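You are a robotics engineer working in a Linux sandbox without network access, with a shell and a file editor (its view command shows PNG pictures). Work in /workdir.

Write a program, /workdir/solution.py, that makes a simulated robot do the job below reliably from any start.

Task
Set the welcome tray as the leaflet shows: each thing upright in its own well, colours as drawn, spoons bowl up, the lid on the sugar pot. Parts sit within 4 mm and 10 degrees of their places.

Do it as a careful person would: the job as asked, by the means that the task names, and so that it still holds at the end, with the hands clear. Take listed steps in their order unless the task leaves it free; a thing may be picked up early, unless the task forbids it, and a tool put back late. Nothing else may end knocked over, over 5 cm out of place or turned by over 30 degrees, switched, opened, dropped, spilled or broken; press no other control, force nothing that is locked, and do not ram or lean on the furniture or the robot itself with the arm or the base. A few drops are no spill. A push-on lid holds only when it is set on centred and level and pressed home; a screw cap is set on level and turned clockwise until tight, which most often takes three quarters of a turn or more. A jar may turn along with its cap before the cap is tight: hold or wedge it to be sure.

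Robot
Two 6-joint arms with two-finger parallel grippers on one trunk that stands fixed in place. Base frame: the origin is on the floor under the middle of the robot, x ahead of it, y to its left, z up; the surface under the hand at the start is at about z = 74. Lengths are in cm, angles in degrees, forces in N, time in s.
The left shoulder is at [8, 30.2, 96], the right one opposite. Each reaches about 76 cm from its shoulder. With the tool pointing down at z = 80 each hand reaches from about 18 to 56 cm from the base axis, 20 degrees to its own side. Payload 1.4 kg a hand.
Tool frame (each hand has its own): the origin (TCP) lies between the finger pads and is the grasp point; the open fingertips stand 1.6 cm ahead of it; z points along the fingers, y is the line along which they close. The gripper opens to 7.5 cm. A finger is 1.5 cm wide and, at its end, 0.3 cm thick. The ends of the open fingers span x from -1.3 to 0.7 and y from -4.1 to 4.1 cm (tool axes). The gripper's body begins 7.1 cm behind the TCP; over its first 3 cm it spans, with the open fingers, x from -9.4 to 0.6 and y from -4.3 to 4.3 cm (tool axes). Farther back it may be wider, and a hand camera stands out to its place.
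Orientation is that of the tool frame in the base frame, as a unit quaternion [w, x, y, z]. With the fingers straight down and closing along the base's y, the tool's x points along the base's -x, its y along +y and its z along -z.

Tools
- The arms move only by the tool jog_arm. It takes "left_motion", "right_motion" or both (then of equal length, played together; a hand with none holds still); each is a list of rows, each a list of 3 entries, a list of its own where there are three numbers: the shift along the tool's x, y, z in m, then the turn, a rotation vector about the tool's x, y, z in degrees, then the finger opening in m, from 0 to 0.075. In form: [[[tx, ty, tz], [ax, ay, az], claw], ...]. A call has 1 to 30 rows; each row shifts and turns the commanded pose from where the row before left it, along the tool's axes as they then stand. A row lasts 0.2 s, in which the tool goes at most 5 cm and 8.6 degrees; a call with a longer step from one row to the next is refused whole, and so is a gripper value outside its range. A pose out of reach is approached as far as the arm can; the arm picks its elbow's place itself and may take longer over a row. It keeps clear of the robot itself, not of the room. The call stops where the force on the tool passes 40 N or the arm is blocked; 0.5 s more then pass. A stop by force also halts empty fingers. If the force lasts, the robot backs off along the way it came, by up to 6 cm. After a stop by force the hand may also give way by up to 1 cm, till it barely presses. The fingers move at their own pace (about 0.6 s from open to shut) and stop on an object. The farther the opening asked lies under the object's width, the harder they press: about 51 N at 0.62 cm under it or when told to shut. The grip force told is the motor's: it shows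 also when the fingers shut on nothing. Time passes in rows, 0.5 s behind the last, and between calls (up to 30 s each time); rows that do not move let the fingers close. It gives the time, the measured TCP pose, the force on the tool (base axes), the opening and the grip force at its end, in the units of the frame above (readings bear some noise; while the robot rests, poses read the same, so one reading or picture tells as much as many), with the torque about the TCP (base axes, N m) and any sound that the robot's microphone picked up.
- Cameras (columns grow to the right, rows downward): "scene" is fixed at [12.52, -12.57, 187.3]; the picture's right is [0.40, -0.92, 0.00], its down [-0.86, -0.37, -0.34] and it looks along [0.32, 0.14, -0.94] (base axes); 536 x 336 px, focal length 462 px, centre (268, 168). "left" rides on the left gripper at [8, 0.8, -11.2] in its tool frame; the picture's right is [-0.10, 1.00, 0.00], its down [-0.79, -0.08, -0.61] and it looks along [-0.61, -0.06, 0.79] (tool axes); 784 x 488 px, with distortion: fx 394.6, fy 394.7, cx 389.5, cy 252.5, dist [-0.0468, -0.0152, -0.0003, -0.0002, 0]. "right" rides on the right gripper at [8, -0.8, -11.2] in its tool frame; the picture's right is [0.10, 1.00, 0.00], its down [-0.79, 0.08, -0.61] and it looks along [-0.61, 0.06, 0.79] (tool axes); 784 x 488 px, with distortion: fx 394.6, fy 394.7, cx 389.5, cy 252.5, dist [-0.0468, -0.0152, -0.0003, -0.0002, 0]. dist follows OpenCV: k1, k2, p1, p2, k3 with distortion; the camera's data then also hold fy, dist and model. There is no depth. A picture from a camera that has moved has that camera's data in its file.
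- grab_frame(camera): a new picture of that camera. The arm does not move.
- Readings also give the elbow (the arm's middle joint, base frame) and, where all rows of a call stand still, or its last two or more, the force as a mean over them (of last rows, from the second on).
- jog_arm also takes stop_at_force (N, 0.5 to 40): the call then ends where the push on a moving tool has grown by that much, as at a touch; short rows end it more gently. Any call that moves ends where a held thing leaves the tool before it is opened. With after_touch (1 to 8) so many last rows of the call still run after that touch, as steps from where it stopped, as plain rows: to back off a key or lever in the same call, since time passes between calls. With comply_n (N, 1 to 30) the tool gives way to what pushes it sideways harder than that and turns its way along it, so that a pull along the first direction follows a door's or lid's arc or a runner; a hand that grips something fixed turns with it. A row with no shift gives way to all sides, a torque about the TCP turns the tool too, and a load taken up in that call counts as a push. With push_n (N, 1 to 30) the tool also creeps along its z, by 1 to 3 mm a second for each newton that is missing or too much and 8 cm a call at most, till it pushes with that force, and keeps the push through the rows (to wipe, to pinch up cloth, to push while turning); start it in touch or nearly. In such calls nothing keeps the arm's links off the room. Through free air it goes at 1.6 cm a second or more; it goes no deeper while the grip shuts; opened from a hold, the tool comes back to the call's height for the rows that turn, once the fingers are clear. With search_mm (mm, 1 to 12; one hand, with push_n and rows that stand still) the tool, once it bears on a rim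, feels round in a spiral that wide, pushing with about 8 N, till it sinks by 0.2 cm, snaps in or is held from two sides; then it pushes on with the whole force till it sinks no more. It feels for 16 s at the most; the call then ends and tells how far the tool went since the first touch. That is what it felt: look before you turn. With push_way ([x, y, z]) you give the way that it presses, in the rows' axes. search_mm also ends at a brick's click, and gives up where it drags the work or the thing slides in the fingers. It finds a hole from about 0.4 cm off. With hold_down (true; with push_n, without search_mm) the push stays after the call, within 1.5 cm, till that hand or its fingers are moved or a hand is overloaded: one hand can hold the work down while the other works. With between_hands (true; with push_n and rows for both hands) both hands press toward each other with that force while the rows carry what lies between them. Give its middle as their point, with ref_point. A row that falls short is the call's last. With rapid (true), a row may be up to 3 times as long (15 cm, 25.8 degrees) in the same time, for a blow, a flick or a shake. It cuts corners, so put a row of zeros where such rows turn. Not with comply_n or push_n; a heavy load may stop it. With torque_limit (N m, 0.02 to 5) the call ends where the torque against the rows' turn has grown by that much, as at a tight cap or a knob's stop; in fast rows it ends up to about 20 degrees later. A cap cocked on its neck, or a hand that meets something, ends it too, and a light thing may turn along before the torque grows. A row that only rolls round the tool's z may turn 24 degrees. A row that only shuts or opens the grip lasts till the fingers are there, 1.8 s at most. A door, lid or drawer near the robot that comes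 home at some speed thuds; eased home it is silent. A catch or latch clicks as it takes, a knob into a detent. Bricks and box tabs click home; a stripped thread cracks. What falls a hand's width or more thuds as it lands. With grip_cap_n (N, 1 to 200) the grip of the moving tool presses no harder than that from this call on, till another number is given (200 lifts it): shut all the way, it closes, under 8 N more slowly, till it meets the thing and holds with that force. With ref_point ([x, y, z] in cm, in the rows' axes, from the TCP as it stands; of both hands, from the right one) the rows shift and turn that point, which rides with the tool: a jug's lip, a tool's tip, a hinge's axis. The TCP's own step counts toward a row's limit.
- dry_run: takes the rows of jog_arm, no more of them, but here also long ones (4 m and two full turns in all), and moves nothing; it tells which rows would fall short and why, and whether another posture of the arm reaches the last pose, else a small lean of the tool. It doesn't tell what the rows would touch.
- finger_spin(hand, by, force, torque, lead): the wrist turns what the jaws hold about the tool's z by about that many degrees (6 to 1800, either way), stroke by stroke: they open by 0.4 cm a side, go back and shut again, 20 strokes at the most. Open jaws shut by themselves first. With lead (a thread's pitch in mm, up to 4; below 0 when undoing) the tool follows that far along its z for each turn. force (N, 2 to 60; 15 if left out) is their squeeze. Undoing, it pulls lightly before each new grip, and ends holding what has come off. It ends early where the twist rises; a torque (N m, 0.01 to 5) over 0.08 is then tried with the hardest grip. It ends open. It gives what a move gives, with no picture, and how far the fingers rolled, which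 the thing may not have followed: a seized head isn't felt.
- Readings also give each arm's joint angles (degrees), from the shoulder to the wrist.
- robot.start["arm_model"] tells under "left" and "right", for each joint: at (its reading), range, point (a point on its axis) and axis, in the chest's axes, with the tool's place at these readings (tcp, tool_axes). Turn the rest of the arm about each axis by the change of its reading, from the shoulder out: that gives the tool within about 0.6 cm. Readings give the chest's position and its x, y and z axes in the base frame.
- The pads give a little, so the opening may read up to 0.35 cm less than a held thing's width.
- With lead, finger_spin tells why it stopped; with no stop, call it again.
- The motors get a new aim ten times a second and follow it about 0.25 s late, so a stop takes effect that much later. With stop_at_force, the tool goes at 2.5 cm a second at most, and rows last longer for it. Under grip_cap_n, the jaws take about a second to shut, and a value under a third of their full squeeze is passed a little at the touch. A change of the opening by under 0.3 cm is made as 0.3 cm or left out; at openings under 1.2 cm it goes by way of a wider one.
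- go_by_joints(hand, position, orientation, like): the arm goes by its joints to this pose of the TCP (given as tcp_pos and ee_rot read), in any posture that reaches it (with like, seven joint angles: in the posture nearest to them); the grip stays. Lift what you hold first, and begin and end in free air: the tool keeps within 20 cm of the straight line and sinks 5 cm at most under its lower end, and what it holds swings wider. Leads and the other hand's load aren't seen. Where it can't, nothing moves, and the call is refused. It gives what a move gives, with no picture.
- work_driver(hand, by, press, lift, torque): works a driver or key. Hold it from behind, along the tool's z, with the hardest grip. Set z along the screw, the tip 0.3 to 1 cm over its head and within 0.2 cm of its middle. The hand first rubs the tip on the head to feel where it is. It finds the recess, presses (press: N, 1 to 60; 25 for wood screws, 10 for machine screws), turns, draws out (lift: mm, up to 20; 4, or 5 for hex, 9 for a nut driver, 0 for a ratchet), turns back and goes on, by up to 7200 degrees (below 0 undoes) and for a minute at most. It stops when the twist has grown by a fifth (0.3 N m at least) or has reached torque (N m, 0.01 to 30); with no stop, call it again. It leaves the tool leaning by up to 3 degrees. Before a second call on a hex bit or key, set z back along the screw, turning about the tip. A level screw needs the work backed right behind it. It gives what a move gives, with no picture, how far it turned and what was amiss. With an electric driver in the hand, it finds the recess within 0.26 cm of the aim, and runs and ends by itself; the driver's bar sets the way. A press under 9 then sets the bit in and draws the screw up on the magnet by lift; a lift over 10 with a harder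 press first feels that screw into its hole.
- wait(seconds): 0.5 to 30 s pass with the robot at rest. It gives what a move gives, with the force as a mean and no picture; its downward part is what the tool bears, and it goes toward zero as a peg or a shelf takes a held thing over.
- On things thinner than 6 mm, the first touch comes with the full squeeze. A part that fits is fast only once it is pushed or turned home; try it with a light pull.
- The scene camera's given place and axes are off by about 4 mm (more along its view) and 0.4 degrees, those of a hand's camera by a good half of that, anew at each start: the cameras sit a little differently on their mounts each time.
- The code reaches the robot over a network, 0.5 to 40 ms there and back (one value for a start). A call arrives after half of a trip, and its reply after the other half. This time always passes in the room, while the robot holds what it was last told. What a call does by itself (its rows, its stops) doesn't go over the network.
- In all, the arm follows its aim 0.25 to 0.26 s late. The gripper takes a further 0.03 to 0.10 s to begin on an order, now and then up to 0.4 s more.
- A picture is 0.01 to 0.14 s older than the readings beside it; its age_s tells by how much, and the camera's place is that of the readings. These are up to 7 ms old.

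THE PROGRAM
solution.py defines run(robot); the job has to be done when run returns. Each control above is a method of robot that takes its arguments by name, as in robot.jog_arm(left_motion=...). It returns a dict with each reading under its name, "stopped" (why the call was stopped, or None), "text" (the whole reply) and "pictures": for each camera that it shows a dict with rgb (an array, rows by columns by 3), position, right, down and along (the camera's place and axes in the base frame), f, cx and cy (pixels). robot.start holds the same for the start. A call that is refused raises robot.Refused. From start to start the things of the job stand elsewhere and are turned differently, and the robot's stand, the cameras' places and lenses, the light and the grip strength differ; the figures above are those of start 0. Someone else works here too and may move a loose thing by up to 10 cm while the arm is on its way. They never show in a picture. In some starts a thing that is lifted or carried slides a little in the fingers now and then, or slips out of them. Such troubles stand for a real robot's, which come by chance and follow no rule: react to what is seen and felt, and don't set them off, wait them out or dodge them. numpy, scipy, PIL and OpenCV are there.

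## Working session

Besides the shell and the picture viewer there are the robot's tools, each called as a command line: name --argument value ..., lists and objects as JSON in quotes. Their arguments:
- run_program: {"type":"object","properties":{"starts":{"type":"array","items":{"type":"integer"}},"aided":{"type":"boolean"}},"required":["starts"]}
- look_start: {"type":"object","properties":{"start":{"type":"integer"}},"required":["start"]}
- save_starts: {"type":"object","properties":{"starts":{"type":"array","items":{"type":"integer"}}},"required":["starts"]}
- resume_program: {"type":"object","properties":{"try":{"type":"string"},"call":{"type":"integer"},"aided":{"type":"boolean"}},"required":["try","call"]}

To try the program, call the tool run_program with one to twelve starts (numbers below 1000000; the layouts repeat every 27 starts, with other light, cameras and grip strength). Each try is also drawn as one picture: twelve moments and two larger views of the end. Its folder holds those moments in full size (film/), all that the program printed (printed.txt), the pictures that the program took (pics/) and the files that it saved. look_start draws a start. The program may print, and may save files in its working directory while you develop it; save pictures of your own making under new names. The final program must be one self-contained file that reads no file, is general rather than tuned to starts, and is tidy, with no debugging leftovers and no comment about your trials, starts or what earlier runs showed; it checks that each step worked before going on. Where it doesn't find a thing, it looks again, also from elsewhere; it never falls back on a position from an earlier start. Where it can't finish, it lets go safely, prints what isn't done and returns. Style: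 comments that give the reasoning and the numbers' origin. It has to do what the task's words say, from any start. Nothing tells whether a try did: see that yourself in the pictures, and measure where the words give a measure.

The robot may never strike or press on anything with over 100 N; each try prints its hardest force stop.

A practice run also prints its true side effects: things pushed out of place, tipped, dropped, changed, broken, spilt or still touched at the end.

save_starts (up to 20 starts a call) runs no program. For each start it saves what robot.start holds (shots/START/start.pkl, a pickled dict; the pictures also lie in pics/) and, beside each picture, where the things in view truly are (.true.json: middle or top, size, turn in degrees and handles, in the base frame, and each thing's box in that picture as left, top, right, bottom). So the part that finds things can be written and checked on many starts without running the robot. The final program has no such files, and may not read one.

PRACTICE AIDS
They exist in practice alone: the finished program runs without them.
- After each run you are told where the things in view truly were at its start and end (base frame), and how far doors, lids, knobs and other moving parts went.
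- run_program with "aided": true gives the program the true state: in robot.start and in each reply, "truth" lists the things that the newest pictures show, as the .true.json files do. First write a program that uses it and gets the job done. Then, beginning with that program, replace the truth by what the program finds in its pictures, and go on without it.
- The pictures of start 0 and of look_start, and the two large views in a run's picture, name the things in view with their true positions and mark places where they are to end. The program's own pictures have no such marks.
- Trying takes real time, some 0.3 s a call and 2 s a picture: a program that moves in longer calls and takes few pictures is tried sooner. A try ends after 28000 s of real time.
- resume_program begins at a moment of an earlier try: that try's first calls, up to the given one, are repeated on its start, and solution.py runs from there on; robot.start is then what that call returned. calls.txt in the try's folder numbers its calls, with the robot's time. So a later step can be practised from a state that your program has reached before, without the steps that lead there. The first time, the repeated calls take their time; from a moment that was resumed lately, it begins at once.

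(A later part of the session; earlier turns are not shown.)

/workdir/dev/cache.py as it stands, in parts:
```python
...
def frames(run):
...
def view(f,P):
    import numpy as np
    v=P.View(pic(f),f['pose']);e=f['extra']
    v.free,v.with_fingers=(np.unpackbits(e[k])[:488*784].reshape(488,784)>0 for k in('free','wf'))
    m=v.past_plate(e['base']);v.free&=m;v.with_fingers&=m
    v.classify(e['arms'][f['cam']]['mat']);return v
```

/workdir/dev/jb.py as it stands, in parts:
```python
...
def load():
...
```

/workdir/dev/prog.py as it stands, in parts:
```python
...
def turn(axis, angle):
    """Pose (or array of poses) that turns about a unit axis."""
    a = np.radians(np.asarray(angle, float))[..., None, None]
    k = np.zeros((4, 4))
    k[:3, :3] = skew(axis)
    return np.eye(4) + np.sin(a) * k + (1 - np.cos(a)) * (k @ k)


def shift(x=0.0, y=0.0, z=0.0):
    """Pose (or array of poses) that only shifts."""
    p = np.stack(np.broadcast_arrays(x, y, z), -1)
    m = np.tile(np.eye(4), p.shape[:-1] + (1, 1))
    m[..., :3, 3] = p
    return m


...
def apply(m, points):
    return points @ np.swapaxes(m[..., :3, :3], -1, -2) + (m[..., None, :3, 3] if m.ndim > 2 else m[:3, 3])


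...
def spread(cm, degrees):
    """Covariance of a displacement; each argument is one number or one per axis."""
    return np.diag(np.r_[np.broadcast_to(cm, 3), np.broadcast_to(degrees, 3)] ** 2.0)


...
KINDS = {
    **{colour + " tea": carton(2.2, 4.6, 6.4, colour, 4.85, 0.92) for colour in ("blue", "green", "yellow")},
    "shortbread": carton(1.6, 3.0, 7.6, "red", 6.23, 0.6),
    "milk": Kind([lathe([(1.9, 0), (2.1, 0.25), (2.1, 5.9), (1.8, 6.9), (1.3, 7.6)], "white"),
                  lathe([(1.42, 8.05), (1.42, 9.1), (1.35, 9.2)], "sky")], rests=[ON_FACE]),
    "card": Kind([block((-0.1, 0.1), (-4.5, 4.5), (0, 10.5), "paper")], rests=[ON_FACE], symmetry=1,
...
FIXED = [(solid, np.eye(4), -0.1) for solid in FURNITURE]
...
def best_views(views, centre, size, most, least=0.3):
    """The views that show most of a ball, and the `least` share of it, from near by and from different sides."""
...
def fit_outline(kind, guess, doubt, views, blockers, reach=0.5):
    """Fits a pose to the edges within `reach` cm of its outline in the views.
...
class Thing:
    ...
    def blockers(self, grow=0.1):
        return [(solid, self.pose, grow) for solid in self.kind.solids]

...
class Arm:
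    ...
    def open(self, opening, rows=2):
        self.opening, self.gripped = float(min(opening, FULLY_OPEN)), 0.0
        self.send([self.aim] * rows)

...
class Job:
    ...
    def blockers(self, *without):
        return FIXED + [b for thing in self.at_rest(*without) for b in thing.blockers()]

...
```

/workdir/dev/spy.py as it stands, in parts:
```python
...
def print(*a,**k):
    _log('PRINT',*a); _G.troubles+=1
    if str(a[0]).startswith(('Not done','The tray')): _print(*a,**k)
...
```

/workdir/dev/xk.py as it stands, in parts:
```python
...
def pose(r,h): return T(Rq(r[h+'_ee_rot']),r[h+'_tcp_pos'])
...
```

```bash
cd /workdir; cat src/30_camera.py; cat dev/cache.py dev/cl2.py dev/rc.py
```

```text
# ----------------------------------------------------------------------------------- pictures

def camera_pose(picture):
    m = np.eye(4)
    m[:3] = np.c_[picture["right"], picture["down"], picture["along"], picture["position"]]
    return m


class Lens:
    def __init__(self, picture):
        self.focal = np.array([picture["f"], picture.get("fy", picture["f"])])
        self.centre = np.array([picture["cx"], picture["cy"]])
        self.dist = picture.get("dist", np.zeros(5))
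        self.shape = picture["rgb"].shape[:2]

    def rays(self, stride):
        """The direction, in the camera's frame, of every so-many-th pixel."""
        v, u = np.mgrid[stride // 2:self.shape[0]:stride, stride // 2:self.shape[1]:stride]
        pixels = np.stack([u, v], -1)
        rays = np.dstack([(pixels - self.centre) / self.focal, np.ones(u.shape)])
        for _ in range(5):
            rays[..., :2] += (pixels - self.project(rays)) / self.focal
        return rays

    def project(self, points):
        """Pixels of points in the camera's frame; those beside or behind it land off the picture."""
        depth = np.maximum(points[..., 2], 0.01)
        x, y = points[..., 0] / depth, points[..., 1] / depth
        k1, k2, p1, p2 = self.dist[:4]
        r2 = np.minimum(x * x + y * y, 2.5)
        gain = 1 + k1 * r2 + k2 * r2 * r2
        bent = np.stack([x * gain + 2 * p1 * x * y + p2 * (r2 + 2 * x * x),
                         y * gain + p1 * (r2 + 2 * y * y) + 2 * p2 * x * y], -1)
        return np.clip(bent * self.focal + self.centre, -5000, 5000)

    def free_mask(self, mount=None, width=None, margin=4):
        """Pixels clear of the picture's border, of the hand's body and, given their opening, of the fingers."""
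        free = np.zeros(self.shape, np.uint8)
        free[1:-1, 1:-1] = 1
        if mount is not None:
            back = inv(mount)
            for corners in finger_pieces(width) if width is not None else ():
                cv2.fillConvexPoly(free, cv2.convexHull(self.project(apply(back, corners)).astype(np.int32)), 0)
            free[int(self.project(apply(back, np.array([FINGER_FRONT, 0, -5.0])))[1]):] = 0
        return cv2.erode(free, np.ones((2 * margin + 1,) * 2, np.uint8)) > 0


def lookup(image, pixels):
    """The image's values at the nearest pixels; its border stands for all that lies outside."""
    u = np.clip(np.rint(pixels[..., 0]), 0, image.shape[1] - 1).astype(int)
    v = np.clip(np.rint(pixels[..., 1]), 0, image.shape[0] - 1).astype(int)
    return image[v, u]


def sample(image, pixels):
    """The image's values, interpolated, on a two-dimensional array of pixel positions."""
    return cv2.remap(image, pixels.astype(np.float32), None, cv2.INTER_LINEAR, borderMode=cv2.BORDER_REPLICATE)


class View:
    """A picture with the pose of its camera."""

    def __init__(self, picture, pose):
        self.lens = Lens(picture)
        self.rgb = picture["rgb"]
        self.free = self.lens.free_mask()       # the pixels that are not taken up by the robot
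        self.with_fingers = self.free           # the same and those that show its fingers
        self.pose = pose
        self.codes = None

    @property
    def eye(self):
        return self.pose[:3, 3]

    def project(self, points):
        return self.lens.project((points - self.eye) @ self.pose[:3, :3])

    def sees(self, points, blockers=()):
        """Which points are in the picture and behind none of the (solid, pose, margin) blockers."""
        seen = lookup(self.free, self.project(points))
        for solid, pose, grow in blockers:
            if seen.any():
                seen[seen] = ~solid.hides(pose, self.eye, points[seen], grow)
        return seen

    def classify(self, mat_rgb):
        """Codes each pixel by its colour and the ground behind it.

        The colours are balanced on the mat; `mat_rgb` is how that looked in the camera's last
        picture, and how it looks now is given back.
        """
        rays = self.lens.rays(4) @ self.pose[:3, :3].T
        ground = np.full(rays.shape[:2], 3, np.uint8)
        for label, area, z in ((1, TABLE, TABLE_Z), (0, MAT, MAT_Z), (1, RACK, RACK_Z), (2, TRAY, MAT_Z), (2, TRAY, TRAY_Z)):
            ground[inside(self.eye + rays * (self.eye[2] - z) / np.maximum(-rays[..., 2:], 0.01), area)] = label
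        seen = self.rgb[2::4, 2::4][(ground == 0) & self.free[2::4, 2::4]]
        if mat_rgb is not None:
            seen = seen[abs(features(seen) - features(mat_rgb)).max(1) < 0.5]
        if len(seen) > 600 or mat_rgb is None:
            mat_rgb = np.median(seen, 0) if len(seen) else MAT_RGB
        # A bright mat may be its sheen as well as the exposure, so brightness is only half evened out.
        balance = ((features(MAT_RGB) - features(mat_rgb)) * (1, 1, 0.5)).astype(np.float32)
        steps = squash(features(cv2.GaussianBlur(self.rgb, (3, 3), 0)) + balance) * LEVELS
        cell = np.ravel_multi_index(tuple(np.moveaxis(steps.astype(int), -1, 0)), LEVELS, mode="clip")
        ground = cv2.resize(ground, self.rgb.shape[1::-1], interpolation=cv2.INTER_NEAREST).astype(np.int32)
        self.codes = (ground * CELLS + cell).astype(np.int32)
        return mat_rgb

    def beside(self, bodies):
        """Which pixels show none of these convex bodies, given as (corners, margin)."""
        mask = np.ones(self.lens.shape, np.uint8)
        for corners, grow in bodies:
            corners = (corners - self.eye) @ self.pose[:3, :3]
            if corners[:, 2].min() > 1:
                hull = cv2.convexHull(self.lens.project(corners).astype(np.int32))
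                cv2.fillConvexPoly(mask, hull, 0)
                cv2.polylines(mask, [hull], True, 0, 1 + int(max(grow, 0) * 2 * self.lens.focal[0] / corners[:, 2].mean()))
        return mask > 0

    def past_plate(self, base):
        """Which pixels don't show the robot's foot plate, which reaches behind the camera."""
        rays = self.lens.rays(4) @ self.pose[:3, :3].T
        hidden = PLATE.hides(base, self.eye, self.eye + 100 * rays.reshape(-1, 3), 0.8).reshape(rays.shape[:2])
        return cv2.resize(hidden.astype(np.uint8), self.lens.shape[::-1], interpolation=cv2.INTER_NEAREST) == 0

    def without(self, blockers):
        """A copy in which the pixels that show the robot or these (solid, pose, margin) blockers tell no colour."""
        masked = copy.copy(self)
        clear = self.beside((apply(pose, solid.corners), grow) for solid, pose, grow in blockers)
        masked.codes = np.where(self.free & clear, self.codes, np.int32(BLANK))
        return masked

    def evidence(self, colours, pixels):
        return EVIDENCE[colours, lookup(self.codes, pixels)]

    def edges(self, points, along, outward, span, strength):
        """Looks for an edge within `span` pixels across each point of an outline.

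        strength(change, spots) rates the relative change of colour, going inward, at each spot.
        Gives each edge's pixel, its direction across, and a weight that is 0 where there is none.
        """
        pixels = self.project(points)
        tangent = unit(self.project(points + 0.01 * along) - pixels)
        across = np.c_[-tangent[:, 1], tangent[:, 0]]
        across *= np.sign(((self.project(points + 0.01 * outward) - pixels) * across).sum(1))[:, None]
        pitch = 0.5 if span < 8 else 1.0
        steps = np.arange(-span - 2 * pitch, span + 2.1 * pitch, pitch)
        spots = pixels[:, None] + steps[:, None] * across[:, None]
        colour = sum(sample(self.rgb, spots + k * tangent[:, None]).astype(np.float32) for k in (-1.5, 0, 1.5)) / 3
        # 10 grey levels keep the grain of dark parts from counting as a large relative change.
        change = (colour[:, :-2] - colour[:, 2:]) / (2 * pitch) / (colour.mean(1, keepdims=True) + 10)
        rating, steps = strength(change, spots[:, 1:-1], across), steps[1:-1]
        rating = rating * lookup(self.free, spots[:, 1:-1])
        peak = (rating[:, 1:-1] >= rating[:, :-2]) & (rating[:, 1:-1] >= rating[:, 2:])
        k = np.argmax(rating[:, 1:-1] * peak * np.exp(-0.5 * (steps[1:-1] / span) ** 2), 1) + 1
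        rows = np.arange(len(k))
        before, best, after = rating[rows, k - 1], rating[rows, k], rating[rows, k + 1]
        offset = steps[k] + pitch * np.clip(0.5 * (before - after) / np.minimum(before - 2 * best + after, -1e-6), -1, 1)
        weight = np.clip((best - 0.025) / 0.08, 0, 1) * peak[rows, k - 1]
        return pixels + offset[:, None] * across, across, weight

    def linearise(self, points, centre, found, across):
        """How far the points project from the edges found, and how that changes if they move together."""
        pixels = self.project(points)
        slope = np.stack([((self.project(points + 0.001 * axis) - pixels) * across).sum(1) for axis in (X, Y, Z)], 1) * 1000
        return ((pixels - found) * across).sum(1), np.c_[slope, np.cross(points - centre, slope) * np.radians(1)]


def robust(miss, weight, span):
    """Weights (1 / pixel squared) that fade for edges far off.

    Neighbouring points err together, so each counts as a third of a measurement.
    """
    sigma = max(span / 3.5, 0.6)
    return weight / (1 + (miss / sigma) ** 2) ** 2 / sigma ** 2 / 3


def narrowing(span):
    """Search widths, in pixels, from a first one down to the finest."""
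    spans = [span]
    while spans[-1] > 3:
        spans.append(spans[-1] * 0.72)
    return spans + [2.5]


def align(view, guess, doubt, blockers, tries=1):
    """Sets the view's pose so that the furniture's edges fit its picture.

    `guess` and its covariance `doubt` are what was known before.  With several tries the fit also
    starts from poses scattered accordingly.  Gives the information matrix of the picture alone and
    how many edge points fit, as a count and as a share of those in sight.
    """
    view.pose = guess
    points, outward, change, when = np.split(LANDMARKS, [3, 6, 9], axis=1)
    facing = np.sign(((view.eye - points) * outward).sum(1))
    keep = (when[:, 0] == 0) | (when[:, 0] == facing)
    for solid, pose, grow in blockers:
        keep[keep] = ~solid.hides(pose, view.eye, points[keep], grow)
    points, outward, change = points[keep], outward[keep], change[keep]
    firm = inv(doubt)
    wobble = np.sqrt(np.trace(doubt[:3, :3])) / 25 + np.radians(np.sqrt(np.trace(doubt[3:, 3:])))
    first_span = np.clip(1.5 * view.lens.focal[0] * wobble, 5, 20)
    scatter = np.random.default_rng(0).multivariate_normal(np.zeros(6), doubt, tries)
    scatter[0] = 0
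    best = (0, 0.0, guess, np.zeros((6, 6)))
    for step in scatter:
        view.pose = nudge(guess, step)
        for span in narrowing(first_span):
            i = view.sees(points)
            if i.sum() < 12:
                break
            found, across, weight = view.edges(points[i], np.cross(Z, outward[i]), outward[i], span,
                                               lambda c, *_: (c * change[i, None]).sum(-1))
            miss, slope = view.linearise(points[i], view.eye, found, across)
            w = robust(miss, weight, span)
            information = slope.T * w @ slope
            pull = slope.T * w @ miss - firm @ between(guess, view.pose)
            view.pose = nudge(view.pose, np.linalg.solve(information + firm, pull))
        else:
            fits = (abs(miss) < 1) & (weight > 0.1)
            if fits.sum() > best[0]:
                best = (fits.sum(), fits.mean(), view.pose, information)
    view.pose = best[2]
    return best[3], best[0], best[1]


def find_tray(picture):
    """The base frame's pose in the tray's frame, from the scene camera; None if the tray is hidden."""
    view = View(picture, camera_pose(picture))
    # Seen from above at one pixel a centimetre, the mat is bluish, the tray and the table reddish.
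    xs, ys = np.arange(-5.0, 100), np.arange(-100.0, 100)
    pixels = view.project(grid(xs, ys, [MAT_Z + 1])).reshape(len(xs), len(ys), 2)
    colour = sample(view.rgb, pixels).astype(np.float32)
    redness = np.clip((colour[..., 0] - colour[..., 2]) / (colour[..., 0] + colour[..., 2] + 30), -0.15, 0.15)
    plan = grid(np.arange(-25.0, 16), np.arange(-48.0, 49))
    pattern = np.where(inside(plan, MAT) & ~inside(plan, TRAY) & ~inside(plan, RACK), -1, 1).reshape(41, 97)
    match = cv2.matchTemplate(redness * lookup(view.free, pixels), (pattern - pattern.mean()).astype(np.float32), cv2.TM_CCORR)
    i, j = np.unravel_index(match.argmax(), match.shape)
    base = shift(-25 - xs[i], -48 - ys[j])
    guess = base @ camera_pose(picture)
    # The camera is off by 0.4 cm and 0.4 degrees; the tray's place and heading are still rough.
    carry = lever(guess[:3, 3] - (0, 0, TRAY_Z))
    rough = carry @ spread((1.5, 1.5, 0.01), (0.01, 0.01, 2)) @ carry.T
    doubt = rough + spread(0.4, 0.4)
    _, count, _ = align(view, guess, doubt, [(solid, np.eye(4), -0.1) for solid in FURNITURE], tries=30)
    if count < 150:
        return None
    step = inv(carry) @ rough @ inv(doubt) @ between(guess, view.pose)
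    return shift(step[0], step[1]) @ turn(Z, step[5]) @ base
# cache.py RUN: per-picture cache of a run (png-encoded) for quick access
import sys,pickle,os,glob,cv2
def rundir(r):
    return r if 'start' in r else sorted(glob.glob(f'/workdir/runs/*_start{r}'))[-1].split('/')[-1]
def frames(run):
    run=rundir(run);p=f'/workdir/data/r{run}.pkl'
    if os.path.exists(p): return pickle.load(open(p,'rb'))
    f=open(f'/workdir/runs/{run}/log.pkl','rb');out={};last=None
    while True:
        try: name,kw,r=pickle.load(f)
        except Exception: break
        if name=='grab_frame': pic=list(r['pictures'].values())[0];tr=r.get('truth');cam=kw['camera']
        if name in('jog_arm','start'): last=r
        if name=='note' and kw['kind']=='state':
            if kw['pose'] is not None: out[kw['pic']]=dict(pose=kw['pose'],truth=tr,cam=cam,pic=pic,first=kw['things'],extra=kw.get('extra'),width=last[cam+'_width'])
            if kw['pic'] in out: out[kw['pic']]['things']=kw['things']
    return out
def pic(f): return {**f['pic'],'rgb':cv2.imdecode(f['pic']['rgb'],1)}
def view(f,P):
    import numpy as np
    v=P.View(pic(f),f['pose']);e=f['extra']
    v.free,v.with_fingers=(np.unpackbits(e[k])[:488*784].reshape(488,784)>0 for k in('free','wf'))
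    m=v.past_plate(e['base']);v.free&=m;v.with_fingers&=m
    v.classify(e['arms'][f['cam']]['mat']);return v
# cl2.py RUN first_pics...: replay of check_load, overlays before (cyan) and after (magenta)
import sys,numpy as np,cv2,vz
import prog as P
from lr import *
np.set_printoptions(precision=2,suppress=True,linewidth=200)
run=sys.argv[1];want=[int(a) for a in sys.argv[2:]];ims=[];lab=[]
for w,fs,k in cases(run):
    if k not in want: continue
    J,a=setup(w,fs);b=a.tool@a.hold;r=J.check_load(a);print(k,r,f's{a.load.share:.2f}',P.between(b,a.load.pose),error(a.load,fs))
    V,bl=J.view_load(a)
    for v in V:
        c=a.load.centre;u=v.project(c);n=480;R=1.6*a.load.kind.size*v.lens.focal[0]/((c-v.eye)@v.pose[:3,2]);kk=n/2/R;o=np.array([n/2,n/2])
        im=cv2.warpAffine(v.rgb,np.array([[kk,0,o[0]-kk*u[0]],[0,kk,o[1]-kk*u[1]]]),(n,n),flags=cv2.INTER_CUBIC)
        im=np.clip((im/255.)**.7*255,0,255).astype(np.uint8)
        for pose,col in((b,(0,255,255)),(a.load.pose,(255,0,255))):
            for p in (v.project(P.outline(a.load.kind,pose,v,bl)[0])-u)*kk+o: cv2.circle(im,tuple(int(round(x)) for x in p),1,col,-1)
        ims.append(im[::-1,::-1]);lab.append(str(k))
vz.mont(ims,min(4,len(ims)),labels=lab)
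# rc.py RUN name pics(a,b;c)...: replay of confirm
import sys,time,numpy as np
import prog as P
from cache import frames,view
from lr import error
np.set_printoptions(precision=2,suppress=True,linewidth=200)
F=frames(sys.argv[1])
for a in sys.argv[3:]:
    fs=[F[int(k)] for k in a.split(',')];V=[view(f,P) for f in fs];e=fs[-1]['extra']
    J=P.Job.__new__(P.Job);J.base=e['base'];J.things=[P.Thing(*t) for t in fs[-1]['first']];J.arms=[]
    th=[t for t in J.things if t.name.startswith(sys.argv[2]) and not t.seat];th=min(th,key=lambda t:np.linalg.norm(t.centre-V[-1].eye))
    t=time.process_time();S=[];o=P.reconsider
    def rec(*a): S.append(o(*a));return S[-1]
    P.reconsider=rec;r=J.confirm(th,V);P.reconsider=o;s=S[-1]
    print(a,r,f's{s.share:.2f} c{s.colour:.2f} tilt {P.angle_between(s.pose[:3,2],P.Z):.0f}',s.pose[:3,2],f'h{np.degrees(np.arctan2(s.pose[1,0],s.pose[0,0])):.0f}',error(s,fs),f'{time.process_time()-t:.1f}s')
```

```bash
cd /workdir/dev; export OMP_NUM_THREADS=1; sed -n '575,578p' ../runs/044_start16/calls.txt | cut -c1-400; python - <<'E'
import pickle
f=open('/workdir/runs/044_start16/log.pkl','rb');n=-1
while n<576:
    name,kw,r=pickle.load(f)
    if name=='note': continue
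    n+=1
    if n in(573,574,575): print(n,r['text'][:900],'\n')
E
python rc.py 044_start16 lid 125 126 125,126 131 132 131,132; python ov.py 044_start16 125 126 131 132; cat lr.py; grep -n "JOINT_LOW\|JOINT_HIGH" ../src/10_geometry.py
```

```text
575 869.5 s jog_arm
576 870.6 s jog_arm
577 871.8 s jog_arm
578 874.3 s jog_arm
573 t: 867.6
left_tcp_pos: [23.78, 49.99, 98.58]
left_ee_rot: [0.047, -0.44, 0.897, 0.005]
left_contact_force: [0.6, 1.1, 0.5]
left_moment: [0.02, -0.03, -0.01]
left_width: 7.5
left_finger_force: 0.0
left_joint angles: [-49.8, 3.7, 0.0, 98.8, 72.3, 88.4, 2.6]
left_elbow: [8.41, 32.78, 122.32]
right_tcp_pos: [20.81, -36.06, 78.89]
right_ee_rot: [0.08, -0.001, 0.997, 0.008]
right_contact_force: [-1.0, 0.0, 0.2]
right_moment: [0.01, 0.02, -0.03]
right_width: 3.45
right_finger_force: 0.0
right_joint angles: [-21.0, -4.4, 0.0, 157.0, 19.1, 85.9, -20.8]
right_elbow: [6.01, -30.0, 122.29]
right joints allow a turn about the tool's z of: [0.0, -40.0]
chest position: [-0.01, 0.0, 95.99]
chest axes: [[1.0, 0.0, 0.0], [0.0, 1.0, 0.0], [0.0, 0.0, 1.0]] 

574 t: 868.3
left_tcp_pos: [23.77, 49.99, 98.58]
left_ee_rot: [0.047, -0.44, 0.897, 0.005]
left_contact_force: [0.7, 0.5, 1.3]
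left_moment: [0.0, -0.02, -0.02]
left_width: 7.5
left_finger_force: 0.0
left_joint angles: [-49.8, 3.7, 0.0, 98.8, 72.3, 88.4, 2.6]
left_elbow: [8.41, 32.78, 122.32]
right_tcp_pos: [20.81, -36.06, 78.89]
right_ee_rot: [0.08, -0.001, 0.997, 0.008]
right_contact_force: [-0.6, 0.1, 0.5]
right_moment: [-0.01, 0.07, 0.0]
right_width: 3.45
right_finger_force: 0.3
right_joint angles: [-21.0, -4.4, 0.0, 157.0, 19.1, 85.9, -20.8]
right_elbow: [6.01, -30.0, 122.29]
right hand out of reach, approached as far as the arm can: row 1 (row 1: the arm would meet the robot's body; short by 0.4 cm and 0.0 degrees)
right joints allow a turn about the tool's z of: [0.0, -40.0]
chest position: [-0.01, 0.0, 95.99]
chest axes: [[1.0, 0.0, 0.0], [0.0, 1.0, 0.0], [0.0, 0.0, 1.0]] 

575 t: 869.5
left_tcp_pos: [23.77, 49.99, 98.58]
left_ee_rot: [0.047, -0.44, 0.897, 0.005]
left_contact_force: [1.1, 0.9, 0.4]
left_moment: [-0.03, -0.06, 0.01]
left_width: 7.5
left_finger_force: 0.2
left_joint angles: [-49.8, 3.7, 0.0, 98.8, 72.3, 88.4, 2.6]
left_elbow: [8.41, 32.78, 122.32]
right_tcp_pos: [20.81, -36.06, 78.89]
right_ee_rot: [0.08, -0.001, 0.997, 0.008]
right_contact_force: [-0.3, 0.0, 0.8]
right_moment: [0.04, 0.03, 0.0]
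right_width: 3.45
right_finger_force: 0.1
right_joint angles: [-21.0, -4.4, 0.0, 157.0, 19.1, 85.9, -20.8]
right_elbow: [6.01, -30.0, 122.29]
right joints allow a turn about the tool's z of: [0.0, -40.0]
chest position: [-0.01, 0.0, 95.99]
chest axes: [[1.0, 0.0, 0.0], [0.0, 1.0, 0.0], [0.0, 0.0, 1.0]] 

125 True s0.96 c0.75 tilt 37 [-0.61  0.    0.8 ] h115 None 0.0s
# replay of check_load: lr.py RUN... ; prints those with a big error
import sys,time,pickle,numpy as np
import prog as P
from cache import frames,view,rundir
np.set_printoptions(precision=2,suppress=True,linewidth=200)
NAME={'blue tea carton':'blue tea','green tea carton':'green tea','yellow tea carton':'yellow tea','shortbread packet':'shortbread','small milk bottle':'milk','mini red jam jar':'red jam','mini orange jam jar':'orange jam','mini purple jam jar':'purple jam','gold coffee capsule':'gold capsule','teal coffee capsule':'teal capsule','blue rimmed cup':'cup','coffee spoon':'spoon','green sugar pot':'pot','sugar pot lid':'lid','welcome card':'card'}
class A:
    fingers=P.Arm.fingers
def cases(run):
    F=frames(run);ks=sorted(F);i=0
    while i<len(ks):
        f=F[ks[i]];ar=f['extra']['arms'];w=[n for n in ar if ar[n]['load'] is not None]
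        n=sum(not ar[a]['parked'] for a in ar)
        if not w: i+=1;continue
        yield w[0],[F[k] for k in ks[i:i+n]],ks[i]
        i+=n
def setup(w,fs):
    e=fs[-1]['extra'];J=P.Job.__new__(P.Job);J.base=e['base'];J.things=[P.Thing(*t) for t in fs[-1]['first']];J.arms=[]
    for n in('right','left'):
        a=A();a.__dict__.update(e['arms'][n]);a.name=n
        if a.load is not None: a.load=J.things[a.load]
        J.arms.append(a)
    J.arms[0].other,J.arms[1].other=J.arms[::-1]
    V=[view(f,P) for f in fs];J.look_on=lambda:V
    return J,next(a for a in J.arms if a.name==w)
def error(th,fs):
    o=fs[-1]['extra']['o'];c=[t for f in fs for t in f['truth'] or [] if NAME.get(t['name'])==th.name]
    if not c or o is None: return None
    p=th.centre+(1.05*th.pose[:3,0] if th.name=='cup' else 0)
    e=min((p-(t['centre']-o) for t in c),key=np.linalg.norm)
    return e if np.linalg.norm(e)<3 else None
if __name__=='__main__':
    E=[];T=0
    for run in sys.argv[1:]:
        for w,fs,k in cases(run):
            J,a=setup(w,fs);b=a.hold;t=time.process_time();slid=J.check_load(a);T+=time.process_time()-t
            e=error(a.load,fs)
            if e is None: continue
            E.append(e)
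            if np.linalg.norm(e)>0.27: print(run,k,a.load.name,len(fs),f's{a.load.share:.2f}',e,'slid' if slid else '')
    E=np.array(E);print(len(E),'rms',np.sqrt((E**2).mean(0)),'cpu',T/len(E))
145:JOINT_LOW = np.array([-125.0, -85, -55, -88, -85, -118])
146:JOINT_HIGH = np.array([125.0, 116, 84, 85, 85, 118])Traceback (most recent call last):
  File "/workdir/dev/rc.py", line 14, in <module>
    P.reconsider=rec;r=J.confirm(th,V);P.reconsider=o;s=S[-1]
                                                        ~^^^^
IndexError: list index out of range
```

View /tmp/a.png

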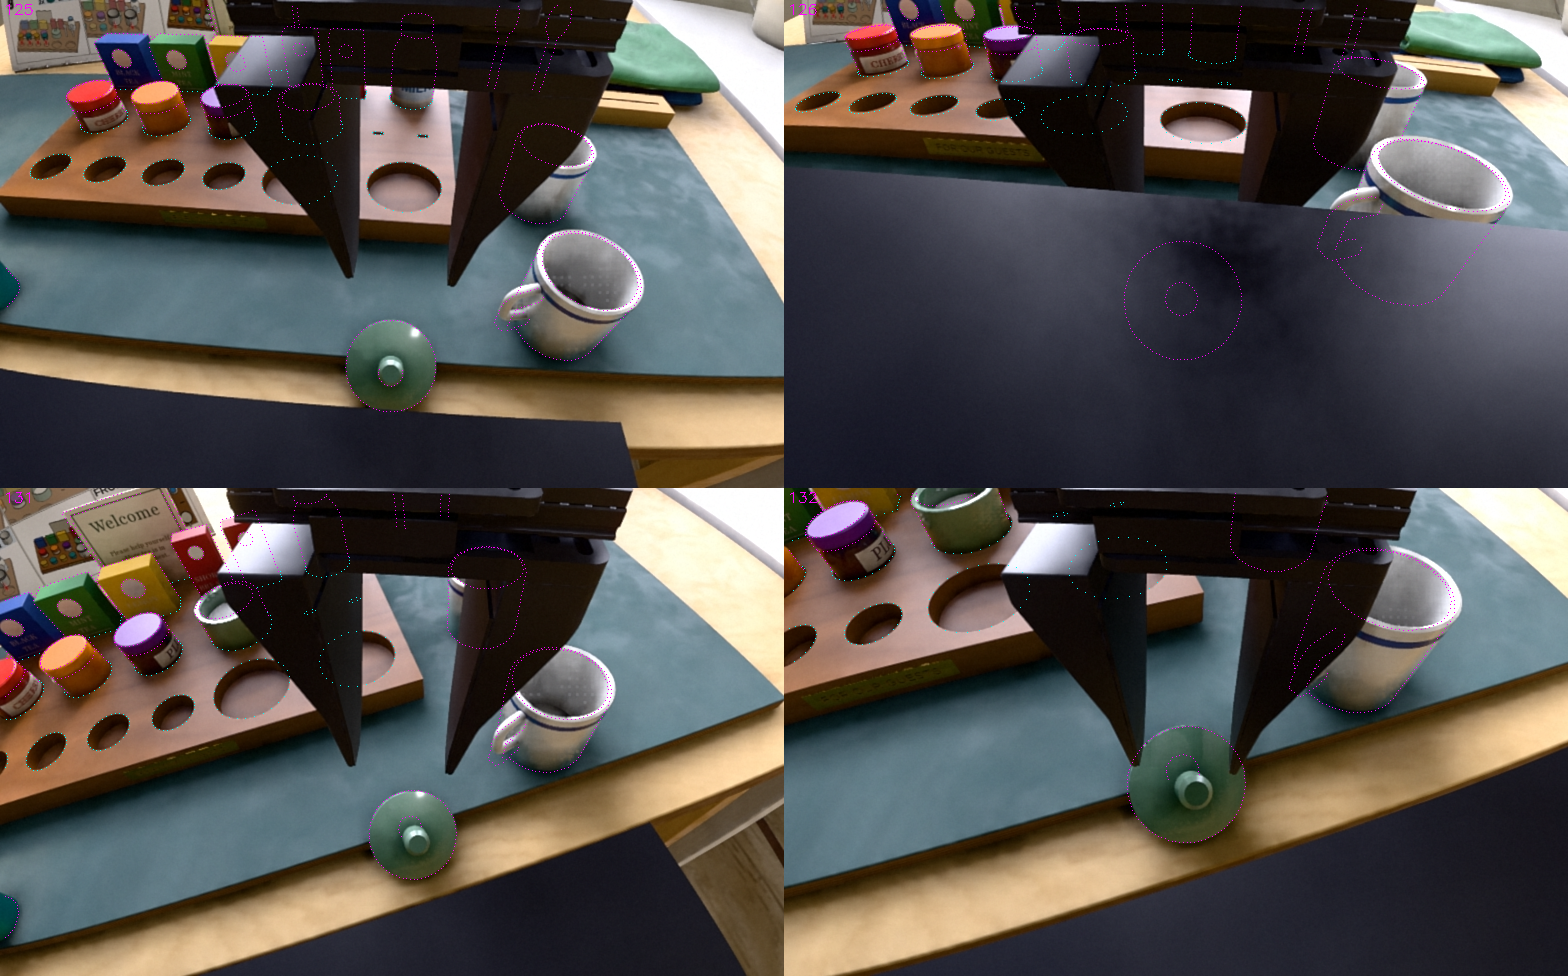

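```bash
cd /workdir/dev; export OMP_NUM_THREADS=1; cat > /tmp/t1.py <<'E'
import sys,time,numpy as np,cv2,vz
import prog as P
from prog import *
from cache import frames,view
np.set_printoptions(precision=2,suppress=True,linewidth=200)
F=frames('044_start16');K=KINDS['lid']
for ks in([125],[127,128,129,130],[131],[132],[131,132]):
    fs=[F[k] for k in ks];V=[view(f,P) for f in fs]
    T=[Thing(*t) for t in fs[-1]['things']];th=[t for t in T if t.name=='lid'][0]
    bl=FIXED+[b for t in T if t is not th for b in t.blockers()]
    V=best_views(V,th.centre,2,4,0.45)
    print(ks,len(V),'believed',th.centre,th.pose[:3,2])
    c=th.pose@shift(z=0.85);R=[]
    for a,h in [(0,0)]+[(15,h) for h in range(0,360,60)]+[(30,h) for h in range(0,360,45)]:
        g=c@turn(Z,h)@turn(Y,a)@shift(z=-.85)
        p,_,s=fit_outline(K,g,spread(.6,10),V,bl,0.4);R.append((s,a,h,apply(p,K.middle),p[:3,2]))
    for r in sorted(R,key=lambda r:-r[0])[:15:2]: print('   %.2f'%r[0],*r[1:])
E
PYTHONPATH=.:$PYTHONPATH python /tmp/t1.py; python cl2.py 044_start16 133
```

```text
[125] 1 believed [-21.56 -13.85  76.27] [-0.6   0.01  0.8 ]
   0.98 15 60 [-21.57 -13.84  76.29] [-0.63  0.    0.78]
   0.94 15 0 [-21.58 -13.84  76.32] [-0.61  0.02  0.79]
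   0.89 15 300 [-21.58 -13.83  76.33] [-0.59  0.02  0.81]
   0.86 15 180 [-21.53 -13.87  76.3 ] [-0.55 -0.03  0.84]
   0.84 30 270 [-21.33 -13.78  76.34] [-0.27  0.1   0.96]
   0.71 30 315 [-21.44 -13.69  76.24] [-0.47  0.27  0.84]
   0.64 30 135 [-21.4  -13.95  76.05] [-0.59 -0.31  0.75]
   0.39 30 90 [-21.65 -13.96  76.18] [-0.82 -0.23  0.52]
[127, 128, 129, 130] 4 believed [-21.22 -13.85  76.25] [-0.23 -0.01  0.97]
   0.96 30 45 [-21.58 -13.85  76.33] [-0.58  0.    0.82]
   0.94 30 90 [-21.58 -13.86  76.31] [-0.58 -0.03  0.81]
   0.55 15 0 [-21.29 -13.77  76.2 ] [-0.34  0.14  0.93]
   0.50 15 180 [-21.24 -13.91  76.23] [-0.16 -0.16  0.97]
   0.48 15 240 [-21.1  -13.85  76.24] [ 0.07 -0.04  1.  ]
   0.44 30 270 [-21.06 -13.77  76.31] [0.18 0.14 0.97]
   0.43 30 0 [-21.3  -13.69  76.03] [-0.42  0.36  0.84]
   0.31 30 180 [-21.14 -14.07  76.15] [-0.05 -0.41  0.91]
[131] 1 believed [-21.2  -13.79  76.2 ] [-0.14  0.06  0.99]
   0.98 30 90 [-21.57 -13.84  76.23] [-0.59 -0.01  0.81]
   0.93 15 120 [-21.21 -13.83  76.06] [-0.22 -0.    0.98]
   0.87 0 0 [-21.18 -13.78  76.35] [-0.05  0.06  1.  ]
   0.85 15 300 [-21.17 -13.77  76.37] [-0.03  0.09  1.  ]
   0.82 15 0 [-21.18 -13.72  76.16] [-0.14  0.15  0.98]
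   0.77 30 135 [-21.25 -13.9   75.94] [-0.33 -0.17  0.93]
   0.69 30 0 [-21.24 -13.66  75.98] [-0.31  0.28  0.91]
   0.47 30 225 [-21.12 -13.83  76.3 ] [ 0.18 -0.03  0.98]
[132] 1 believed [-21.28 -13.75  76.53] [-0.1   0.12  0.99]
   0.96 30 90 [-21.64 -13.91  76.28] [-0.6 -0.   0.8]
   0.83 15 300 [-21.27 -13.7   76.5 ] [-0.08  0.25  0.97]
   0.82 15 240 [-21.27 -13.71  76.52] [-0.07  0.24  0.97]
   0.81 15 0 [-21.28 -13.7   76.49] [-0.08  0.25  0.96]
   0.80 15 120 [-21.3  -13.82  76.37] [-0.21  0.05  0.98]
   0.72 30 135 [-21.35 -13.95  76.23] [-0.31 -0.15  0.94]
   0.37 30 270 [-21.22 -13.7   76.59] [0.07 0.26 0.96]
   0.34 30 225 [-21.08 -13.89  76.23] [ 0.31 -0.04  0.95]
[131, 132] 2 believed [-21.28 -13.75  76.53] [-0.1   0.12  0.99]
   0.88 30 90 [-21.64 -13.87  76.4 ] [-0.59 -0.01  0.81]
   0.81 15 0 [-21.28 -13.7   76.51] [-0.09  0.24  0.97]
   0.80 15 60 [-21.37 -13.78  76.24] [-0.36  0.13  0.93]
   0.79 30 45 [-21.54 -13.73  76.27] [-0.53  0.17  0.83]
   0.77 0 0 [-21.28 -13.73  76.6 ] [-0.07  0.16  0.98]
   0.75 15 180 [-21.26 -13.8   76.48] [-0.08  0.05  1.  ]
   0.70 30 180 [-21.23 -13.86  76.37] [-0.09 -0.03  1.  ]
   0.39 30 225 [-21.15 -13.83  76.47] [ 0.2  -0.    0.98]
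133 False s0.20 [0. 0. 0. 0. 0. 0.] None
```

View /tmp/a.png

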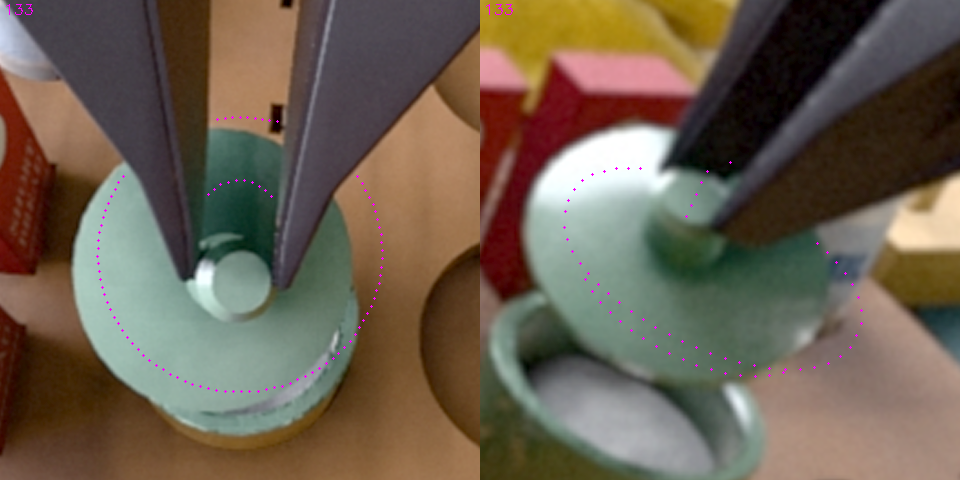

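```bash
cd /workdir/dev; export OMP_NUM_THREADS=1; awk '/===== card/{f=1} f{print; n++} n>75{exit}' ../runs/044_start20/log.txt | cut -c1-200; grep -n "card" ../runs/044_start20/log.txt | tail -22 | cut -c1-200
```

```text
 425 ===== card cpu 101
 427 PICK card right [  8.9  -36.72  80.8 ] lean -15 w0.2 site [ 0.   0.  10.1] [ -12.   60.  -43.   62.  -13. -102.]
 430   pic 93 right 3/0.09 d0.00,0.01 34/0.94 d0.19,0.25 40/0.75 d1.89,0.10
 433   pic 94 right 6/0.19 d0.02,0.03 31/0.97 d0.19,0.24 37/0.82 d1.91,0.16
 434    glide [-0.41 -0.13 -0.79] miss [ 0.07  0.08 -0.39] 0.6 
 435    glide [ 0.1  -0.08 -0.66] miss [-0.04  0.02  0.08] 0.2 
 436    glide [ 0.17 -0.02 -0.87] miss [-0.09 -0.06 -0.1 ] 0.2 
 437    glide [0.09 0.06 0.1 ] miss [-0.07  0.02 -0.21] 0.4 
 438   shut (9.0,) 0.2 12.0
 439    glide [-0.01  0.    0.5 ] miss [-0.01 -0.03 -0.49] 0.3 [  9.8  -36.77  75.37]
 440    glide [0.61 0.03 0.61] miss [-0.57  0.03 -0.58] 1.6 [  9.86 -36.7   75.41]
 441    glide [ 1.17 -0.03  0.71] miss [-1.12  0.04 -0.71] 3.1 [  9.91 -36.67  75.4 ]
 442    glide [ 1.72 -0.04  0.84] miss [-1.66  0.07 -0.83] 4.4 [ 10.01 -36.63  75.42]
 443    glide [ 2.25 -0.07  0.98] miss [-2.09  0.06 -0.93] 5.8 [ 10.2  -36.63  75.47]
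 444    glide [ 2.68 -0.06  1.13] miss [-2.31  0.05 -1.13] 6.2 [ 10.76 -36.63  75.49]
 445    glide [ 2.9  -0.05  1.25] miss [-2.51  0.01 -1.19] 6.8 [ 11.31 -36.63  75.58]
 446    glide [ 3.09 -0.01  1.4 ] miss [-2.87  0.04 -1.39] 7.6 [ 11.66 -36.58  75.61]
 447    glide [-0.95 -0.04  0.26] miss [-0.28 -0.06 -0.4 ] 0.8 [  9.88 -36.78  75.38]
 448    glide [-0.05  0.06  0.52] miss [ 0.02 -0.01 -0.48] 0.3 [  9.82 -36.72  75.42]
 449    glide [0.58 0.01 0.62] miss [-0.53  0.02 -0.59] 1.7 [  9.88 -36.69  75.45]
 450    glide [ 1.12 -0.02  0.72] miss [-1.1   0.01 -0.71] 3.0 [  9.94 -36.68  75.47]
 451    glide [ 1.69 -0.01  0.85] miss [-1.51 -0.02 -0.78] 4.0 [ 10.22 -36.71  75.56]
 452    glide [-0.9   0.02  0.25] miss [ 0.52 -0.02 -0.32] 1.3 [  9.69 -36.76  75.46]
 453    glide [0.02 0.02 0.5 ] miss [ 0.05 -0.1  -0.43] 0.4 [  9.71 -36.81  75.53]
 454    glide [0.55 0.1  0.64] miss [-0.55 -0.06 -0.63] 1.6 [  9.75 -36.77  75.54]
 455    glide [1.15 0.06 0.73] miss [-1.08 -0.04 -0.6 ] 2.8 [  9.88 -36.75  75.67]
 456    glide [-0.05  0.04  0.53] miss [-0.27 -0.08 -0.12] 0.7 [  9.45 -36.79  76.06]
 457    glide [-0.01  0.08  0.53] miss [-0.04  0.01 -0.23] 0.2 [  9.39 -36.72  76.35]
 458    glide [ 0.01 -0.    0.52] miss [-0.01  0.02 -0.25] 0.1 [  9.38 -36.71  76.62]
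 459    glide [-0.03 -0.02  0.51] miss [-0.02 -0.07 -0.13] 0.4 [  9.28 -36.78  76.99]
 460    glide [-0.1   0.07  0.53] miss [-0.11  0.01 -0.3 ] 0.4 [  8.99 -36.75  77.21]
 461    glide [-0.03 -0.01  0.49] miss [-0.04 -0.   -0.01] 0.2 [  8.9  -36.74  77.68]
 462   shut (40.0,) 0.11 51.2
 466   witness dist 50 angle 64 slant 78 cpu 1.3
 466  PUT [10.25  2.   75.8 ] 1.6 lean 34 [ 32.  62. -40.  47. -30. -59.]
 467    glide [-3.63 -0.61 -1.2 ] miss [ 0.   -0.03 -0.48] 0.5 [10.66  2.28 78.91]
 468   pic 95 right 150/0.87 d0.06,0.05
 469   pic 96 left 241/0.87 d0.03,0.10
 469   load  s0.77 w0.11 dh [ 0.19  0.05 -0.3  -0.59  0.81 -0.21] foot [10.49  2.08 79.16] 
 470    glide [ 0.1   0.07 -0.51] miss [-0.08 -0.11 -0.07] 0.7 [10.56  2.16 78.6 ]
 471    glide [ 0.08  0.11 -0.33] miss [-0.07 -0.09 -0.01] 0.2 [10.59  2.28 78.28]
 472    glide [ 0.07  0.09 -0.99] miss [0.   0.01 0.48] 0.3 [10.73  2.4  77.81]
 473    glide [-0.   -0.01 -0.59] miss [-0.01  0.03  0.58] 0.3 [10.73  2.42 77.8 ]
 474    glide [-0.7  -0.03 -0.7 ] miss [0.76 0.1  0.76] 2.5 [10.66  2.46 77.79]
 475    glide [-0.1  -0.1  -0.64] miss [0.04 0.04 0.53] 0.5 [10.76  2.39 77.76]
 476    glide [-0.9  -0.04 -0.64] miss [0.75 0.04 0.78] 2.4 [10.43  2.42 77.81]
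 477    glide [-0.11 -0.04 -0.65] miss [-0.14 -0.1   0.26] 0.3 [10.23  2.29 77.44]
 478    glide [ 0.14  0.1  -0.63] miss [-0.15 -0.14  0.54] 0.2 [10.28  2.2  77.38]
 479    glide [ 0.02 -1.46  0.02] miss [-0.05  0.93  0.13] 1.7 [10.24  2.   77.56]
 480    glide [ 0.05 -0.93  0.02] miss [-0.05  0.89 -0.03] 1.7 [10.24  1.96 77.55]
 481    glide [ 0.05  0.01 -0.68] miss [-0.02  0.19  0.63] 0.8 [10.31  2.   77.49]
 482   pic 97 right 141/0.85 d0.08,0.10
 483   pic 98 left 241/0.87 d0.02,0.02
 483   load  s0.84 w0.11 dh [-0.13  0.01 -0.03 -0.01 -1.39  0.08] foot [10.34  2.28 77.54] 
 484    glide [ 0.13 -1.14 -0.08] miss [-0.07  1.11  0.12] 2.1 [10.31  2.25 77.54]
 485    glide [ 0.07 -1.11  0.13] miss [-0.08  1.09 -0.13] 2.0 [10.31  2.22 77.54]
 486    glide [ 0.08 -0.19 -0.69] miss [-0.06  0.37  0.6 ] 1.2 [10.32  2.26 77.42]
 487   pic 99 right 142/0.86 d0.05,0.07
 488   pic 100 left 238/0.86 d0.01,0.01
 488   load  s0.83 w0.11 dh [ 0.08  0.01  0.03 -0.17  0.58 -0.08] foot [10.33  2.13 77.4 ] 
 491    glide [ 0.18  0.53 -1.53] miss [0.07 0.08 0.17] 0.7 [13.07  2.17 77.35]
 493    glide [ 2.12 -0.06  0.03] miss [-1.48 -0.05 -0.2 ] 3.3 [13.8   1.72 77.19]
 494    glide [2.16 0.05 0.07] miss [-2.06 -0.06 -0.01] 5.0 [13.7   1.59 77.14]
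 495    glide [ 1.38  0.06 -0.06] miss [-1.44 -0.07  0.01] 4.2 [13.73  1.63 77.14]
 496   pic 101 right 86/0.72 d0.03,0.03
 497   pic 102 left 235/0.85 d0.02,0.03
 498   shut (9.0,) 0.0 30.8
 499 PRINT card: the card slipped out of the fingers
 503 SEARCH ['card']
 506   pic 103 right 257/0.88 d0.04,0.07
 509   pic 104 right 346/0.91 d0.07,0.08
 512   pic 105 right 361/0.84 d0.05,0.11
 515   pic 106 right 155/0.64 d0.06,0.11 176/0.73 d0.08,0.14
 515   confirm orange jam True  c0.65 s0.77 d0.03  err[ 0.01 -0.01 -0.  ] tilt 0/0
 515   confirm teal capsule True  c0.65 s0.95 d0.08  err[-0.04  0.02  0.  ] tilt 0/0
 515   confirm cup True  c0.54 s0.69 d0.05  err[-0.08  0.03 -0.  ] tilt 0/0
31:  86   confirm card True card 2 c0.29 s0.74 d0.18 [  8.9  -36.72  80.8 ] 
34:  86  found card card 2 [  8.9  -36.72  80.8 ] c0.00 s0.00 
349: 425 ===== card cpu 101
350: 427 PICK card right [  8.9  -36.72  80.8 ] lean -15 w0.2 site [ 0.   0.  10.1] [ -12.   60.  -43.   62.  -13. -102.]
416: 499 PRINT card: the card slipped out of the fingers
417: 503 SEARCH ['card']
456: 573 SEARCHED, missing ['card']
457: 573 PRINT card: nothing found that can be moved there
458: 573 SEARCH ['card']
488: 632 SEARCHED, missing ['card']
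489: 632 PRINT card: nothing found that can be moved there
490: 632 SEARCH ['card']
520: 693 SEARCHED, missing ['card']
521: 693 PRINT card: nothing found that can be moved there
807:1031 SEARCH ['card', 'teal capsule']
839:1099 SEARCHED, missing ['card']
1018:1299 ===== card cpu 227
1019:1299 PRINT card: nothing found that can be moved there
1020:1299 SEARCH ['card']
1062:1370   confirm card None card c0.01 s0.46 d0.05 [10.6   1.98 81.06] 
```

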